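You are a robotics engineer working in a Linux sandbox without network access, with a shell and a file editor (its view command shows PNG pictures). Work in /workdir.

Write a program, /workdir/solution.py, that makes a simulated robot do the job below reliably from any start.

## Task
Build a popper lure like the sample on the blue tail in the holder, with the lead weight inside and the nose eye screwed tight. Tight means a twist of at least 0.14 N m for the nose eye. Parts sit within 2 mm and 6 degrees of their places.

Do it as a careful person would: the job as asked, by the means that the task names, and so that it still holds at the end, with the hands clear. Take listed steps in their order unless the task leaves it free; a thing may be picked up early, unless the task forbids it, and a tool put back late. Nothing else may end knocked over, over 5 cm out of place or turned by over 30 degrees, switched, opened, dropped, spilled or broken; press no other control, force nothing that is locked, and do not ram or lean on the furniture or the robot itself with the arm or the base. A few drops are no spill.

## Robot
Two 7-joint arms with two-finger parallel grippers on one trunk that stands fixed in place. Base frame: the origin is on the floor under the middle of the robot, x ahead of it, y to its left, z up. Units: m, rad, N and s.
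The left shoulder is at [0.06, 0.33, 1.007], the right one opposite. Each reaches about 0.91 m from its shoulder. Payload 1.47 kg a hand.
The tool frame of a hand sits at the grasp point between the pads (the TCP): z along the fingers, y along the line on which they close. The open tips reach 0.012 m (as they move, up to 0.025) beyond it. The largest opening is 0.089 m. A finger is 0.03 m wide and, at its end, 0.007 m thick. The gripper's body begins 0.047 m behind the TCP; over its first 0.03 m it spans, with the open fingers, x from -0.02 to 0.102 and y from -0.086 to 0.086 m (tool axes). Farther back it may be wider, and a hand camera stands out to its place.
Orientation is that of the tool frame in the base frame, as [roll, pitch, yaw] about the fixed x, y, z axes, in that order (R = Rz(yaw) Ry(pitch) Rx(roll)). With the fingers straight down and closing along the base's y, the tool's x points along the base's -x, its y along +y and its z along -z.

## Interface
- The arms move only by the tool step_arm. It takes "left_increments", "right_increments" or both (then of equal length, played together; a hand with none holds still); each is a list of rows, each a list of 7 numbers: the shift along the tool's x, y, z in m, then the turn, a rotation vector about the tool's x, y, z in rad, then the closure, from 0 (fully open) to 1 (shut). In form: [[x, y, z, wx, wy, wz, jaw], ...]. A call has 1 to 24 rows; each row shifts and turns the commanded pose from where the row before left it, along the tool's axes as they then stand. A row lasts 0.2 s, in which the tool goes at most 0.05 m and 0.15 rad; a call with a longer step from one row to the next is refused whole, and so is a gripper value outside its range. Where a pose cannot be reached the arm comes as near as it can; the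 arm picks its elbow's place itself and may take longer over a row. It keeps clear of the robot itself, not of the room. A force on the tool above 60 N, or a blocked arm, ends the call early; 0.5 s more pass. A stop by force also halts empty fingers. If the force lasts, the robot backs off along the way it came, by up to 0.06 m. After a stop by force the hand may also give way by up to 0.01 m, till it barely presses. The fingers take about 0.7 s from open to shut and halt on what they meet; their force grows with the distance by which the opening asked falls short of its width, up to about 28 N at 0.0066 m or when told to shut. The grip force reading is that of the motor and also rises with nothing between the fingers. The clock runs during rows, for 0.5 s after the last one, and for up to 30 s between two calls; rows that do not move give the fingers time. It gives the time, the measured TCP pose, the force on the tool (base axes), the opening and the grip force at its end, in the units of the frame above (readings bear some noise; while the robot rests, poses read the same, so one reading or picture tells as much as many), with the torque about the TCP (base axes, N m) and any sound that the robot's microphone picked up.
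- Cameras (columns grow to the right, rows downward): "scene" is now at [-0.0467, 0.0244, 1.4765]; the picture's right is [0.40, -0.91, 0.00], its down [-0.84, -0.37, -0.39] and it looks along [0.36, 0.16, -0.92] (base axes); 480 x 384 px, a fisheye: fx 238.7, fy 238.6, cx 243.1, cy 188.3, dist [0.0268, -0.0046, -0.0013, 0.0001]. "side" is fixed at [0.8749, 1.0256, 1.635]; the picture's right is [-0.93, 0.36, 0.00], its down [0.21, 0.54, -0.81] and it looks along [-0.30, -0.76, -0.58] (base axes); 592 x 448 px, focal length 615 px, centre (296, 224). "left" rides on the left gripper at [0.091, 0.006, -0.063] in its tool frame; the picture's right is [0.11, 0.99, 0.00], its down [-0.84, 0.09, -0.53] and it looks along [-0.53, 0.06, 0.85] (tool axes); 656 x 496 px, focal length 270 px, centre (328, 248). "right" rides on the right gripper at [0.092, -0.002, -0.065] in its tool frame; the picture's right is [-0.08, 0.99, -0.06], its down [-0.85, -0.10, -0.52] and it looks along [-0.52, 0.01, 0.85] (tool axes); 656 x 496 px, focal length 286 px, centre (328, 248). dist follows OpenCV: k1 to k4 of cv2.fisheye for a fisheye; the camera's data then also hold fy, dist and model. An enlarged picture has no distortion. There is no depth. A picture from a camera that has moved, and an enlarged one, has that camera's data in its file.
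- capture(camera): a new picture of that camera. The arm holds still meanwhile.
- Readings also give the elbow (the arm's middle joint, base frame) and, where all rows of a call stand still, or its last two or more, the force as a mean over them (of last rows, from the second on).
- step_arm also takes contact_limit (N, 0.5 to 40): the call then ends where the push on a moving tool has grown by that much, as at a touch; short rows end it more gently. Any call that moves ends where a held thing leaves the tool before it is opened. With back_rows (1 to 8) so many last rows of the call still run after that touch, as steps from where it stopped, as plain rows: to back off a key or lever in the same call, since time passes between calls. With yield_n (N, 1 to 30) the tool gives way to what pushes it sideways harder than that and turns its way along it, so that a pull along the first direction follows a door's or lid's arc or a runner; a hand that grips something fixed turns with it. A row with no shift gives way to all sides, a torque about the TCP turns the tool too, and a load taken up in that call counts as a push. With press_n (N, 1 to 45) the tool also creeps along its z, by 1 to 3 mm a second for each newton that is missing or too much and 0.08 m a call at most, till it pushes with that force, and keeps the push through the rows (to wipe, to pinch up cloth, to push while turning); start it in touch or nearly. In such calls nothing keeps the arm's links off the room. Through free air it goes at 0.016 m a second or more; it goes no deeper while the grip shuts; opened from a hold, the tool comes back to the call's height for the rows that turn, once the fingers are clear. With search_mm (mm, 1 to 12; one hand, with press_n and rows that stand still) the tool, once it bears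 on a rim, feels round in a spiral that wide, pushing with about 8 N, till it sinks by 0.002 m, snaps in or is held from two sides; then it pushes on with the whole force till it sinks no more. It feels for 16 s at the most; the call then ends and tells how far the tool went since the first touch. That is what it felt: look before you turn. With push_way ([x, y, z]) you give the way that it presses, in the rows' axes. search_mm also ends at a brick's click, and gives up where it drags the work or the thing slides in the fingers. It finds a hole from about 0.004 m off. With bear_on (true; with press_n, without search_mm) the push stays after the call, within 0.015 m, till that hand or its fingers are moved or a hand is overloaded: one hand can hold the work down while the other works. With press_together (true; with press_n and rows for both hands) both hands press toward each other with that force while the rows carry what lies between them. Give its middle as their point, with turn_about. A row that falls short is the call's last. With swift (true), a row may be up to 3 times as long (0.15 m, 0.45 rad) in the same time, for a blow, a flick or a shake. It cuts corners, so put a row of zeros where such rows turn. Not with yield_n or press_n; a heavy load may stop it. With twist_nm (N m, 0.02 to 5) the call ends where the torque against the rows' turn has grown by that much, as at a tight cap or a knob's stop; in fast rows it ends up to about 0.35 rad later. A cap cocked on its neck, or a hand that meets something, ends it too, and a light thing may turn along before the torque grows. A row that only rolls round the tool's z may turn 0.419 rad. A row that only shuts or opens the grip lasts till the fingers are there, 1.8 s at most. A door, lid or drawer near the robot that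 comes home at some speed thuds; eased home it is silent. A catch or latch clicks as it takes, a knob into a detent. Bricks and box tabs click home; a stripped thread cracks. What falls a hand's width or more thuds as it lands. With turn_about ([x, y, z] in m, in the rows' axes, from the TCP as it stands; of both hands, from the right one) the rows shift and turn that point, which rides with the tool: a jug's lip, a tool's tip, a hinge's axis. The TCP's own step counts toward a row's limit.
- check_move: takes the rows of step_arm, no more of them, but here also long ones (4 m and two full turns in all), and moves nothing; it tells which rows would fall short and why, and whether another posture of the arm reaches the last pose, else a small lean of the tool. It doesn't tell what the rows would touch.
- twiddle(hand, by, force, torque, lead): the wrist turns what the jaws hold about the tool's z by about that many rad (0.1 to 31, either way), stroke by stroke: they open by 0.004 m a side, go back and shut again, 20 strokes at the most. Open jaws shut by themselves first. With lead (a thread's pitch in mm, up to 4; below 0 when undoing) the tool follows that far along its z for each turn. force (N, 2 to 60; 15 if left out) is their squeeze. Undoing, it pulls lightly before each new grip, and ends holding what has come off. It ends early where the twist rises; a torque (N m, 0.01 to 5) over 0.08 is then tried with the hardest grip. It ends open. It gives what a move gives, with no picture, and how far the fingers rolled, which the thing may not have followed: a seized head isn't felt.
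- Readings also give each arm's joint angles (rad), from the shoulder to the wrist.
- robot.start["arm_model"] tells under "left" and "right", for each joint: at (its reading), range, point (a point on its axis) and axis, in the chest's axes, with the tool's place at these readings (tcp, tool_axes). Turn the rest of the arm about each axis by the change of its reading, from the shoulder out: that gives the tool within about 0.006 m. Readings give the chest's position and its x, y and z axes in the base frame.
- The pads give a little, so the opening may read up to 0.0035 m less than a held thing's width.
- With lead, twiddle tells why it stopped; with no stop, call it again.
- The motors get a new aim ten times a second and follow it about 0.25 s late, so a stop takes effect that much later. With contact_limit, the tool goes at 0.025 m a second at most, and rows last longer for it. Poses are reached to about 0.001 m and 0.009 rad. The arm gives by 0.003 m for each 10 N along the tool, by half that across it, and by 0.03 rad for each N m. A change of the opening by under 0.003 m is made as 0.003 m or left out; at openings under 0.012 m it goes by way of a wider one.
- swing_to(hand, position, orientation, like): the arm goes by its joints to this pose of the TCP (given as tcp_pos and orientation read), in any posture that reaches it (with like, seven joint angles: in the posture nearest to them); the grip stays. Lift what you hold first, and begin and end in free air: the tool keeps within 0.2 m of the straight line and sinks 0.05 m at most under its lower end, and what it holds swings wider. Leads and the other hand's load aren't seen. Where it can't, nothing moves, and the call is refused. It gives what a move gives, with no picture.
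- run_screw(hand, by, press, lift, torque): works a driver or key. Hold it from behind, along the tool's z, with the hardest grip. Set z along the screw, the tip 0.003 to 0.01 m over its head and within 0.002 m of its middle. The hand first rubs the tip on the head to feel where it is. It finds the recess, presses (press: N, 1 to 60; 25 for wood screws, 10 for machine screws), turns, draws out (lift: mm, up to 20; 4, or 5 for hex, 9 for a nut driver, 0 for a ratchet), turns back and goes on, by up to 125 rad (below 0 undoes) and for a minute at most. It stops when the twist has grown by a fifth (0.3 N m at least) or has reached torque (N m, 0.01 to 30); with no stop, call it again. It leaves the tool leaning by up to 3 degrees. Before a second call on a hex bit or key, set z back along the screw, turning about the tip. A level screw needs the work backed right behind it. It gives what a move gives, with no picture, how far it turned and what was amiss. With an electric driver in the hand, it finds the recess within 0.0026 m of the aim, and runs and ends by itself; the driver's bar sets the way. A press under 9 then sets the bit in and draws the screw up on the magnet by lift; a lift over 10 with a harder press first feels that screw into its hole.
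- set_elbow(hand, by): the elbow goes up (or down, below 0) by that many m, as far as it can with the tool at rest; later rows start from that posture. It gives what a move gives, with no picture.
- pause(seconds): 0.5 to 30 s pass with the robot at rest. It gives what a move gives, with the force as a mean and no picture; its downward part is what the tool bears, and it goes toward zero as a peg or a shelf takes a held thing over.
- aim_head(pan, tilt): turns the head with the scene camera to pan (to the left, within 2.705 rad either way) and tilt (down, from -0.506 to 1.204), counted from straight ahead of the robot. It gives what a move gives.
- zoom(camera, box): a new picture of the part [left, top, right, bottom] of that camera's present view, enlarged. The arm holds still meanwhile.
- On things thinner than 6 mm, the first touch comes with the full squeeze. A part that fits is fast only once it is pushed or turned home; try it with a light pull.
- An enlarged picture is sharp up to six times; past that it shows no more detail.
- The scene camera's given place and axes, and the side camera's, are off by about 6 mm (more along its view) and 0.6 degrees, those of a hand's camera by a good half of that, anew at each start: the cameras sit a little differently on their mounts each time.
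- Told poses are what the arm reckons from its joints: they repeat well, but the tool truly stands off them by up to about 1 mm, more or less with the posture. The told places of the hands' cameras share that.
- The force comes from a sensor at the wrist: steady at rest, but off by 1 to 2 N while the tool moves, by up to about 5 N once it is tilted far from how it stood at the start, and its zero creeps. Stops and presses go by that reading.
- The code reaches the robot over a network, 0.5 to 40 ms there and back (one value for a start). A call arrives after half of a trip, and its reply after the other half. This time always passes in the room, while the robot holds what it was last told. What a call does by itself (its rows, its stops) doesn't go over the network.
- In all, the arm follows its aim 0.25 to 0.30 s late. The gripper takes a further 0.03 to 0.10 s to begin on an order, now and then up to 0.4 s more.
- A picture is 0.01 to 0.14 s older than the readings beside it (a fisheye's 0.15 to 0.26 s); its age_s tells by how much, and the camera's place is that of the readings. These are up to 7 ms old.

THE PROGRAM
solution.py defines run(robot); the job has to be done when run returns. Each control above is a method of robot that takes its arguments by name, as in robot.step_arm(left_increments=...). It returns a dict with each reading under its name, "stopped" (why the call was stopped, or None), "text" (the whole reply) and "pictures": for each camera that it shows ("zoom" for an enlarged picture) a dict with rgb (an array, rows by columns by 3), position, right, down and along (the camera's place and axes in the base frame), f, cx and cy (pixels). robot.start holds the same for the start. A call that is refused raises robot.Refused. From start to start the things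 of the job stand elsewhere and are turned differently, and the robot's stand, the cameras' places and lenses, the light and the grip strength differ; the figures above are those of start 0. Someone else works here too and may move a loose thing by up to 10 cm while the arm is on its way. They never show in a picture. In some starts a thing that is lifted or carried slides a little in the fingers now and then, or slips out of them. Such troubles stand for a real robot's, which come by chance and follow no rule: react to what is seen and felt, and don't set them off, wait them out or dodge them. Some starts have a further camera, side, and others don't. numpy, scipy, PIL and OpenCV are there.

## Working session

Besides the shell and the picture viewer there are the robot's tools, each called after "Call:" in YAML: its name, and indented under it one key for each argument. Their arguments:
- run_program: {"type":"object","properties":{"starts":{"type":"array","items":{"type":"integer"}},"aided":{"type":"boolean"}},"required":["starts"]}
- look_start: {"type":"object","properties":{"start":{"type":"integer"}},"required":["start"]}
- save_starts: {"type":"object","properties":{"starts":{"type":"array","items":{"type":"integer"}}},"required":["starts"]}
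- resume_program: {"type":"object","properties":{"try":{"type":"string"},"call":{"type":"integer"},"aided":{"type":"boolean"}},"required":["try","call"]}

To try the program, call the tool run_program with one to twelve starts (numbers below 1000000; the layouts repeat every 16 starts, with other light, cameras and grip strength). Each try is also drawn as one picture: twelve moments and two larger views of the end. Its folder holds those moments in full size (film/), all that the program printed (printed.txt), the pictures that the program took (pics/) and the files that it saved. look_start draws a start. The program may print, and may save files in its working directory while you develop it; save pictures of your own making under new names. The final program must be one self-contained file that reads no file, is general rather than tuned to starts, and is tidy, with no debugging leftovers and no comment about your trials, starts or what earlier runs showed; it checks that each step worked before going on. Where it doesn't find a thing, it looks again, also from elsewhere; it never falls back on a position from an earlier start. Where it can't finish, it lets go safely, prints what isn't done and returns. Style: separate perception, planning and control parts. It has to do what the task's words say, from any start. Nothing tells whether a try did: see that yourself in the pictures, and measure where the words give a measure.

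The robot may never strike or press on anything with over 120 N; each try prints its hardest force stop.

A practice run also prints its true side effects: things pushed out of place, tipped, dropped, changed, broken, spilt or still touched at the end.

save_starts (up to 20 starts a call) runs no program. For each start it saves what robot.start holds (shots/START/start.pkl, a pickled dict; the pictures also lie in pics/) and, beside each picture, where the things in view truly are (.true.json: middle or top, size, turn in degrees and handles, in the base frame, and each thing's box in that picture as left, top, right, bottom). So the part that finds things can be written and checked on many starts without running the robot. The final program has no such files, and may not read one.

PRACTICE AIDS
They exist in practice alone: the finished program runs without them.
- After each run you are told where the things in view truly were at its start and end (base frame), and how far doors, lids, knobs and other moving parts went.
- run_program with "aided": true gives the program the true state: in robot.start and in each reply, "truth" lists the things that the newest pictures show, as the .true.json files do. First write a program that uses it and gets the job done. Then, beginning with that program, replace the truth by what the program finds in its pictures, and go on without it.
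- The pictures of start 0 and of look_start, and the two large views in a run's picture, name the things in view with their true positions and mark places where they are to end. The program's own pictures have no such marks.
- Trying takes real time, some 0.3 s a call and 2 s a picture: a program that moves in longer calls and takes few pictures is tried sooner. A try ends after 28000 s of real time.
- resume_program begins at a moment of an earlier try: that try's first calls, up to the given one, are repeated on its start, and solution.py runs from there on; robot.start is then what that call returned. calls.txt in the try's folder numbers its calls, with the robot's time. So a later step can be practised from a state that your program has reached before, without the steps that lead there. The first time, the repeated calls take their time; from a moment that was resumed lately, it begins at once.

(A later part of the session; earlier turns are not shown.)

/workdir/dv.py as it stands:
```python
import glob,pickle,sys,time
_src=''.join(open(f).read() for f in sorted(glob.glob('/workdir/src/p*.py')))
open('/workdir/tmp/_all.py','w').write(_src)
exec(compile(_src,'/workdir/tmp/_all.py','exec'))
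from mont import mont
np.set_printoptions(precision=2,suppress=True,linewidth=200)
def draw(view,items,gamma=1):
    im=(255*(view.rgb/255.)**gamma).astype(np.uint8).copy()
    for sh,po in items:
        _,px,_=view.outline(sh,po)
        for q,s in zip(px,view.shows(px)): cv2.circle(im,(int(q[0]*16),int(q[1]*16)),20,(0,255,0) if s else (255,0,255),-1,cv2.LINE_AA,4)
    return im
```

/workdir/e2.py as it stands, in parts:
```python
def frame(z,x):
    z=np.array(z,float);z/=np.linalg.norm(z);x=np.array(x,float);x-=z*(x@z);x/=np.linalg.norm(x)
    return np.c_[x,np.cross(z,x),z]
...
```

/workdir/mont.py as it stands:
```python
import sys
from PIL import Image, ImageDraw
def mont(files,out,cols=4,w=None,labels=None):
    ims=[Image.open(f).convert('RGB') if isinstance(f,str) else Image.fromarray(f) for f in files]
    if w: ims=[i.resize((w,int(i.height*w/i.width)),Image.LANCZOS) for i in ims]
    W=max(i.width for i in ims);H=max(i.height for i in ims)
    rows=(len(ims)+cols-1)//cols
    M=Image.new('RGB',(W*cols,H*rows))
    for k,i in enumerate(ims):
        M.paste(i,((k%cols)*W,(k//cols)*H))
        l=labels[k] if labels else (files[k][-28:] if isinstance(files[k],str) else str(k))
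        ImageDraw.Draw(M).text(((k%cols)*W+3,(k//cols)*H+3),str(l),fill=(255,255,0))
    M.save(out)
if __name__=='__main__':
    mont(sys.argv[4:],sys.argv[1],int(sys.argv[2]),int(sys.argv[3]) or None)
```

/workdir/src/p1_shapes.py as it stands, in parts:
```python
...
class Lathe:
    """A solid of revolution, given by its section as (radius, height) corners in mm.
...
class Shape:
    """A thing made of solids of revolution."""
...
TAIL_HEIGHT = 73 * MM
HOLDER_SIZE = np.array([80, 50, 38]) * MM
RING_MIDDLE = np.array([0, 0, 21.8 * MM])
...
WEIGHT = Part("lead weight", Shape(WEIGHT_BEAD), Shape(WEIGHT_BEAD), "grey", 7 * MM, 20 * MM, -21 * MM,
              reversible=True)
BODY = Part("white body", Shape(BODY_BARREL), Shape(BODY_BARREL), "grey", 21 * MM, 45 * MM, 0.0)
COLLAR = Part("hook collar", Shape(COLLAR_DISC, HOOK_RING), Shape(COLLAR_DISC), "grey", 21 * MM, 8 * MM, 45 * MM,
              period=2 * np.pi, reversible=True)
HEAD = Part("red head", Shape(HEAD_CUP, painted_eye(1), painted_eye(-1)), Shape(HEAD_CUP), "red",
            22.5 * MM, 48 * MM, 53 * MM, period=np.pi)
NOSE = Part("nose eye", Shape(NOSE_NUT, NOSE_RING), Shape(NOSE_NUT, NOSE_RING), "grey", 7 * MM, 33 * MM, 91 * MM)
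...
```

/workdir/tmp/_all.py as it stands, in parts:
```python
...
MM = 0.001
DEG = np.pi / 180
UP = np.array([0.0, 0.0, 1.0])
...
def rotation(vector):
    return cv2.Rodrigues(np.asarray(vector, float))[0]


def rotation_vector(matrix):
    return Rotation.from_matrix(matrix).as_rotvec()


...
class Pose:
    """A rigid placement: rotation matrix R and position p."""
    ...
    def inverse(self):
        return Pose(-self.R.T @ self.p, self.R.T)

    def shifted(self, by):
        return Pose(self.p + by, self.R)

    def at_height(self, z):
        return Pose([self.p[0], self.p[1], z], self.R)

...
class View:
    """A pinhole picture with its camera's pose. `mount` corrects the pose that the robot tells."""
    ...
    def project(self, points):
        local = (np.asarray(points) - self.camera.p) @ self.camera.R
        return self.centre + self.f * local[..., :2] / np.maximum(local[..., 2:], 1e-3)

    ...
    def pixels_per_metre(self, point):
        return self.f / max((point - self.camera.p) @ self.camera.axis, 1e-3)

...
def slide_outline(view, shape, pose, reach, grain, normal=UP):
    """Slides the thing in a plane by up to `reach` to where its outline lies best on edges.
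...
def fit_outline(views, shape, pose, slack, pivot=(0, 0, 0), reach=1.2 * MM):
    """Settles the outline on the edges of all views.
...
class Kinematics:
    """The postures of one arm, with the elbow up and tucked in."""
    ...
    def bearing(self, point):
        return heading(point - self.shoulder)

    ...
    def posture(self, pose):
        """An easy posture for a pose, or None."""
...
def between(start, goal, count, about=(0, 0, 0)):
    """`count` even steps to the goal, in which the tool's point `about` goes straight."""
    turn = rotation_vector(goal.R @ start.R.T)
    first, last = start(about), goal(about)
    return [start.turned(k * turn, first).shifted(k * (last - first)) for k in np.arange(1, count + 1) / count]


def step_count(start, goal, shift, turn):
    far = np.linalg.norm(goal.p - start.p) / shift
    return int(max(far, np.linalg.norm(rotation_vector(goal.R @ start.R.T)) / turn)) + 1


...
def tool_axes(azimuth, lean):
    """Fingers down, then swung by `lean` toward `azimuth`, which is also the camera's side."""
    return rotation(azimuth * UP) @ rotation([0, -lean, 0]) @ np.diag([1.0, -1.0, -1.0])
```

```bash
cd /workdir && cat > src/p6_control.py <<'E'
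# =============================================================================
# Control
# =============================================================================

class Setback(Exception):
    """A step did not work."""


class Link:
    """The robot and its latest readings."""

    def __init__(self, robot):
        self.robot = robot
        self.readings = dict(robot.start)

    def call(self, control, **arguments):
        try:
            reply = getattr(self.robot, control)(**arguments)
        except self.robot.Refused as refusal:
            raise Setback(f"{control} was refused: {refusal}") from refusal
        self.readings.update(reply)
        return reply


class Hand:
    """One arm with its gripper and camera."""

    ROW_TIME = 0.2
    MOST_ROWS = 24

    def __init__(self, link, side):
        self.link, self.side = link, side
        start = link.readings
        chest = Pose(start["chest position"], np.array(start["chest axes"]).T)
        self.arm = Kinematics(start["arm_model"][side], chest)
        self.opening = FULL_OPENING
        self.mount = Pose()
        self.first_view = View(start["pictures"][side])
        self.first_pose = self.pose

    def reading(self, name):
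        return np.array(self.link.readings[f"{self.side}_{name}"])

    @property
    def pose(self):
        return Pose(self.reading("tcp_pos"), Rotation.from_euler("xyz", self.reading("orientation")).as_matrix())

    @property
    def width(self):
        return float(self.reading("gripper_width"))

    def play(self, poses, **stops):
        """Goes through the poses, one a row. Returns why it stopped, or None."""
        rows, last = [], self.pose
        for pose in poses:
            step, last = last.inverse() * pose, pose
            rows.append(np.r_[step.p, rotation_vector(step.R), 1 - self.opening / FULL_OPENING].tolist())
        return self.link.call("step_arm", **{f"{self.side}_increments": rows}, **stops)["stopped"]

    def move(self, goal, speed=0.2, spin=0.7, about=(0, 0, 0), **stops):
        """Takes the tool's point `about` straight to the goal. Returns why it stopped, or None."""
        count = step_count(self.pose, goal, speed * self.ROW_TIME, spin * self.ROW_TIME)
        for left in range(count, 0, -self.MOST_ROWS):
            stopped = self.play(between(self.pose, goal, left, about)[:self.MOST_ROWS], **stops)
            if stopped:
                return stopped
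        return None

    def go(self, goal, speed=0.2, about=(0, 0, 0)):
        """Moves through free air."""
        stopped = self.move(goal, speed, about=about)
        if stopped or np.linalg.norm(self.pose.p - goal.p) > 6 * MM:
            raise Setback(f"the {self.side} hand did not get to its place ({stopped})")

    def settle(self, goal, about=(0, 0, 0), within=0.2 * MM):
        """Takes out what is left of a move's error."""
        for _ in range(4):
            now = self.pose
            if np.linalg.norm(now(about) - goal(about)) < within and step_count(now, goal, 1, 0.004) == 1:
                break
            self.go(goal, 0.03, about)

    def swing(self, goal):
        joints = self.arm.posture(goal)
        if joints is None:
            raise Setback(f"the {self.side} hand cannot reach its place")
        reply = self.link.call("swing_to", hand=self.side, position=goal.p.tolist(), like=joints.tolist(),
                               orientation=Rotation.from_matrix(goal.R).as_euler("xyz").tolist())
        if reply["stopped"]:
            raise Setback(f"the {self.side} arm was stopped ({reply['stopped']})")

    def set_opening(self, opening):
        self.opening = float(np.clip(opening, 0, FULL_OPENING))
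        self.play([self.pose] * 3)

    def rest(self):
        self.link.call("pause", seconds=0.5)

    def as_view(self, picture):
        return View(picture, self.mount, [self.pose(box_corners(box)) for box in finger_boxes(self.width)])

    def look(self):
        return self.as_view(self.link.call("capture", camera=self.side)["pictures"][self.side])

    def look_at(self, point, size):
        """An enlarged picture that shows `size` metres round the point."""
        lens, point = self.first_view, (self.first_pose * self.pose.inverse())(point)
        point = (lens.told * (lens.told * self.mount).inverse())(point)
        half = np.clip(size * lens.pixels_per_metre(point) / lens.size[1], 1 / 6, 1) * lens.size / 2
        middle = np.clip(lens.project(point), half, lens.size - half)
        box = np.r_[middle - half, middle + half].astype(int).tolist()
        return self.as_view(self.link.call("zoom", camera=self.side, box=box)["pictures"]["zoom"])


E
python3 - <<'E'
s=open('/workdir/src/p1_shapes.py').read()
s=s.replace('HOLDER_SIZE = np.array([80, 50, 38]) * MM','HOLDER_SIZE = np.array([72, 48, 36]) * MM')
s=s.rstrip('\n')+'''
TAIL_RIM = Shape(Lathe([(0, -1), (17, -1), (17.5, 0), (0, 0)], [2]))
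TIP_DISC = Shape(Lathe([(0, -1), (0.5, -1), (1, 0), (0, 0)], [2]))

FULL_OPENING = 0.089
PAD_HALF_WIDTH = 16 * MM
PALM_BOXES = np.array([[[-26, -53, -90], [26, 53, -47]],
                       [[-38, -53, -280], [38, 53, -90]],
                       [[-56, -17, -127], [-30, 17, -78]],
                       [[66, -25, -107], [113, 25, -58]],
                       [[30, -12, -132], [80, 12, -85]]]) * MM


def fingertip(width):
    """How far the fingertips reach beyond the TCP at this opening."""
    return np.sqrt(0.0547 ** 2 - (0.035 - (FULL_OPENING - width) / 2) ** 2) - 0.030


def finger_boxes(width):
    """Boxes round the fingers, as pairs of corners in the tool's frame."""
    boxes = np.array([[[-16, 0, -40], [16, 7, 0]],
                      [[-9, 7, -45], [9, 14, -8]],
                      [[-14, 0, -58], [14, 28, -40]],
                      [[-14, 0, -100], [14, 53, -58]]]) * MM + [0, width / 2, fingertip(width)]
    boxes[..., 1] = np.minimum(boxes[..., 1], 0.087)
    return np.sort(np.r_[boxes, boxes * [1, -1, 1]], axis=1)


def box_corners(box):
    return np.stack(np.meshgrid(*box.T), axis=-1).reshape(-1, 3)


'''
open('/workdir/src/p1_shapes.py','w').write(s)
E
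cat > devhook.py <<'E'


# ---- dev ----
import pickle, time, traceback
np.set_printoptions(precision=2, suppress=True, linewidth=220)
_LOG = open('log.txt', 'a')
_N = [0]
def log(*a):
    print(*a, file=_LOG, flush=True)
_call = Link.call
def _logged(self, control, **kw):
    _N[0] += 1
    try:
        r = _call(self, control, **kw)
    except Setback as e:
        log(_N[0], 'REFUSED', e); raise
    if control in ('zoom', 'capture'):
        log(_N[0], control, kw); return r
    side = kw.get('hand') or ('left' if 'left_increments' in kw else 'right' if 'right_increments' in kw else None)
    if side is None:
        log(_N[0], control, 'F', r['left_contact_force'], r['right_contact_force']); return r
    rows = kw.get(side + '_increments')
    d = '' if rows is None else '%d rows %s' % (len(rows), np.round(np.sum(rows, 0)[:6] * 1e3, 1))
    log(_N[0], 't%.1f' % r['time'], control[:5], side[0], d, {k: v for k, v in kw.items() if not isinstance(v, (list, str))} or '',
        '-> p', np.round(np.array(r[side + '_tcp_pos']) * 1e3, 1), 'F', r[side + '_contact_force'], 'T', r[side + '_ft_torque'],
        'w%.1f' % (r[side + '_gripper_width'] * 1e3), 'g', r[side + '_grasp_force'], r['stopped'] or '',
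        {k: v for k, v in r.items() if k not in _KEYS} or '')
    return r
_KEYS = set(['stopped', 'text', 'time', 'chest position', 'chest axes', 'head pan, tilt', 'pictures', 'truth'] + [s + '_' + k for s in ('left', 'right') for k in ('tcp_pos', 'orientation', 'contact_force', 'ft_torque', 'gripper_width', 'grasp_force', 'joint angles', 'elbow')])
Link.call = _logged
_as_view = Hand.as_view
def _kept(self, picture):
    v = _as_view(self, picture); v.n = _N[0]
    pic = dict(picture); pic['rgb'] = cv2.imencode('.png', pic['rgb'])[1]
    with open('views.pkl', 'ab') as f:
        pickle.dump((_N[0], self.side, pic, self.mount.__dict__, self.pose.__dict__, self.width), f)
    return v
Hand.as_view = _kept
E
cat >> dv.py <<'E'

def views(folder):
    out={}
    with open(folder+'/views.pkl','rb') as f:
        while True:
            try:n,side,pic,m,po,w=pickle.load(f)
            except EOFError: break
            pic['rgb']=cv2.imdecode(pic['rgb'],1);po=Pose(**po)
            v=View(pic,Pose(**m),[po(box_corners(b)) for b in finger_boxes(w)]);v.side=side;v.tool=po;v.width=w;v.pic=pic;out[n]=v
    return out
E
cat > build.sh <<'E'
#!/bin/bash
# build.sh            -> final program;  build.sh dev [extra.py] -> with logging hook
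cat src/p*.py > solution.py
if [ "$1" = dev ]; then cat devhook.py >> solution.py; shift; for f in "$@"; do cat $f >> solution.py; done; fi
python3 -m py_compile solution.py && wc -l solution.py
E
cat > x1.py <<'E'

def calibrate(h, tip0):
    top0 = tip0 - [0, 0, .1]; rad = h.arm.bearing(tip0); obs = []
    for i, (daz, lean, off) in enumerate(((0, 25, (0, 0, .05)), (-45, 38, (0, 0, .055)), (0, 40, (.12, 0, .09)), (45, 38, (0, 0, .055)), (35, 60, (.02, 0, .08)))):
        R = tool_axes(rad + daz * DEG, lean * DEG); p = tip0 - R @ np.array(off); p[2] = max(p[2], tip0[2] + .045)
        try: h.swing(Pose(p, R))
        except Setback as e: log(e); continue
        h.rest()
        v, w = h.look_at(top0, .085), h.look_at(tip0 - [0, 0, .02], .05)
        sc, p = slide_outline(v, TAIL_RIM, Pose(top0), .015, .0006)
        su, p = fit_outline([v], TAIL_RIM, p, [.01, .01, .01, 0, 0, 0])
        sc2, q = slide_outline(w, TIP_DISC, p.shifted([0, 0, .1]), .003, .00008)
        su2, q = fit_outline([w], TIP_DISC, q, [.01, .01, 0, 0, 0, 0], reach=.0003)
        obs.append((v, p.p, w, q.p, su2))
    def res(x):
        m = Pose(x[:3], rotation(x[3:6])); r = []
        for v, p, w, q, su in obs:
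            a = v.told.inverse()(p); b = (v.told * m).inverse()(x[6:9]); r += [*((a[:2] / a[2] - b[:2] / b[2]) * b[2] / 1e-4), (a[2] * x[12] - b[2]) / 3e-4]
            a = w.told.inverse()(q); b = (w.told * m).inverse()(x[9:12]); r += [*((a[:2] / a[2] - b[:2] / b[2]) * b[2] / 1e-4)]
        return np.r_[r, x[:3] / .004, x[3:6] / .006]
    o = least_squares(res, np.r_[np.zeros(6), top0, tip0, 1], loss='cauchy', f_scale=2, x_scale=1e-3); x = o.x
    log('cal', h.side, x[:6] * 1e3, 'tip', x[9:12] * 1e3, (x[9:12] - x[6:9]) * 1e3, np.abs(o.fun).max())
    h.mount = Pose(x[:3], rotation(x[3:6])); h.tip = x[9:12]; h.top = x[6:9]

def park(h):
    h.swing(Pose([0.42, h.arm.outward * .33, 1.12], tool_axes(0, 30 * DEG)))

def truth(link, name):
    for t in link.readings.get('truth', []):
        if t['name'] == name: return {k: t[k] for k in ('centre', 'yaw', 'tilt', 'foot_top_z')}

NAMES = {WEIGHT: 'lead weight', BODY: 'white lure body', COLLAR: 'silver hook collar', HEAD: 'red lure head', NOSE: 'nose eye'}

def do_part(h, T, part, lean, daz=0, az2=None):
    link = h.link; t = T[NAMES[part]]; table = h.tip[2] - .173
    P = Pose([*t['centre'][:2], table], rotation([0, 0, t['yaw'] * DEG]))
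    if part is COLLAR: P = P * Pose([-.005, 0, 0])
    az = h.arm.bearing(P.p) + daz * DEG; R = tool_axes(az, lean * DEG); w = 2 * part.radius
    s, c = np.sin(lean * DEG), np.cos(lean * DEG)
    if part is WEIGHT: g = np.array([-.006, 0, fingertip(w) - .004]); at = .016
    elif part is COLLAR: g = np.array([-.008, 0, fingertip(w) - .003]); at = .0055
    else: g = np.array([0, 0, fingertip(w) - .012]); at = part.height
    grasp = Pose(P([0, 0, at]) - R @ g, R); high = h.tip[2] + .03 + grasp.p[2] - table
    log('=====', part.name)
    h.swing(grasp.at_height(max(high, h.tip[2] + .06)))
    h.opening = w + .018
    h.go(grasp.shifted([0, 0, .05])); h.rest()
    v = h.look_at(P([0, 0, part.height / 2]), .08)
    sc, Q = slide_outline(v, part.shape, P, .01, .0004); su, Q = fit_outline([v], part.shape, Q, [.003, .003, 0, 0, 0, .05 if part.period else 0])
    log('fit', sc, su, (Q.p - P.p) * 1e3); P = Q
    grasp = Pose(P([0, 0, at]) - R @ g, R)
    h.go(grasp.shifted([0, 0, .004]), .1); h.move(grasp, contact_limit=4); h.settle(grasp, g)
    h.set_opening(0); h.rest()
    G = h.pose.inverse() * P
    v = h.look_at(P([0, 0, part.height / 2]), .08)
    su, Q = fit_outline([v], part.shape, P, [.002, .002, .0003, .03, .03, .05 if part.period else 0], [0, 0, at])
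    log('gripped fit', su, (Q.p - P.p) * 1e3, Q.axis * 57.3, truth(link, NAMES[part]))
    h.go(h.pose.at_height(high))
    az2 = h.arm.bearing(h.tip) if az2 is None else az2
    W = Pose(h.tip + [0, 0, .006], rotation([0, 0, P.yaw + az2 - az]))
    h.go((W * G.inverse()).at_height(high)); h.go(W * G.inverse(), .1)
    for k in range(2):
        h.settle(W * G.inverse(), G.p); h.rest()
        P = h.pose * G; v = h.look_at(P([0, 0, part.height / 2 - .005]), .05 if part is WEIGHT else .08)
        su, Q = fit_outline([v], part.shape, P, [.002, .002, .0005, .03, .03, .05 if part.period else 0], [0, 0, at])
        log('hover fit', su, (Q.p - P.p) * 1e3, Q.axis * 57.3, 'off', (Q.p - W.p) * 1e3, truth(link, NAMES[part]))
        G = h.pose.inverse() * Q
    st = h.move(W.shifted([0, 0, -.016]) * G.inverse(), .01, contact_limit=3)
    log('entry', st, ((h.pose * G).p - h.tip) * 1e3)
    if st:
        h.play([h.pose] * 4, press_n=5, search_mm=3, push_way=(h.pose.R.T @ -UP).tolist())
    low = .002 + part.seat if part is not WEIGHT else -.004
    st = h.move(Pose([*h.top[:2], h.tip[2] - .1 + low], W.R) * G.inverse(), .025, contact_limit=8)
    log('down', st, ((h.pose * G).p - h.tip) * 1e3)
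    h.set_opening(w + .018); h.rest()
    h.look_at((h.pose * G).p, .1); log('after', truth(link, NAMES[part]), truth(link, 'blue lure tail'))
    h.go(h.pose.at_height(h.tip[2] + .06))

def run(robot):
    link = Link(robot); L, R = Hand(link, 'left'), Hand(link, 'right')
    T = {t['name']: t for t in robot.start['truth']}
    tip0 = np.array(T['blue lure tail']['centre']) + [0, 0, .085]
    try:
        park(L); park(R); calibrate(R, tip0); park(R); calibrate(L, tip0)
        pickle.dump(([(h.mount.__dict__, h.tip, h.top) for h in (L, R)], T), open('state.pkl', 'wb'))
        do_part(L, T, WEIGHT, 36)
        do_part(L, T, BODY, 25, 20)
        do_part(L, T, COLLAR, 5)
        do_part(L, T, HEAD, 25)
        park(L)
    except Exception:
        log(traceback.format_exc()); print('exception')
E
chmod +x build.sh && ./build.sh dev x1.py
```

```text
737 solution.py
```

Call:
run_program:
  starts: [0]
  aided: true

```text
start 0: the program ran to its end; ended at 181 s after 177 calls; force stops 0; side effects: none; picture: runs/007_start0/film.png
truly, at the start (base frame, m): lead weight middle [0.562, 0.246, 0.812], turned -33.0 degrees; white lure body middle [0.62, 0.04, 0.825], turned 171.0 degrees; silver hook collar middle [0.639, 0.351, 0.806], turned 175.0 degrees; red lure head middle [0.732, 0.314, 0.826], turned -65.0 degrees; nose eye middle [0.633, 0.176, 0.807], turned 55.0 degrees; blue lure tail middle [0.684, 0.125, 0.89], turned -89.0 degrees
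truly, at the end (base frame, m): lead weight middle [0.684, 0.125, 0.874], turned -47.0 degrees; white lure body middle [0.684, 0.125, 0.898], turned 160.0 degrees; silver hook collar middle [0.679, 0.127, 0.924], turned 155.0 degrees; red lure head middle [0.684, 0.125, 0.952], turned -80.0 degrees; nose eye middle [0.633, 0.176, 0.807], turned 55.0 degrees; blue lure tail middle [0.684, 0.125, 0.89], turned -88.0 degrees
truly, parts that move: tackle drawer slides from 0 (shut) to 320 (open) mm: 45.3 at the start, 45.3 to 45.3 on the way, 45.3 at the end; degreaser bottle trigger turns from 0 (shut) to 20 (open) degrees: -0 at the start, -0 to -0 on the way, -0 at the end
```

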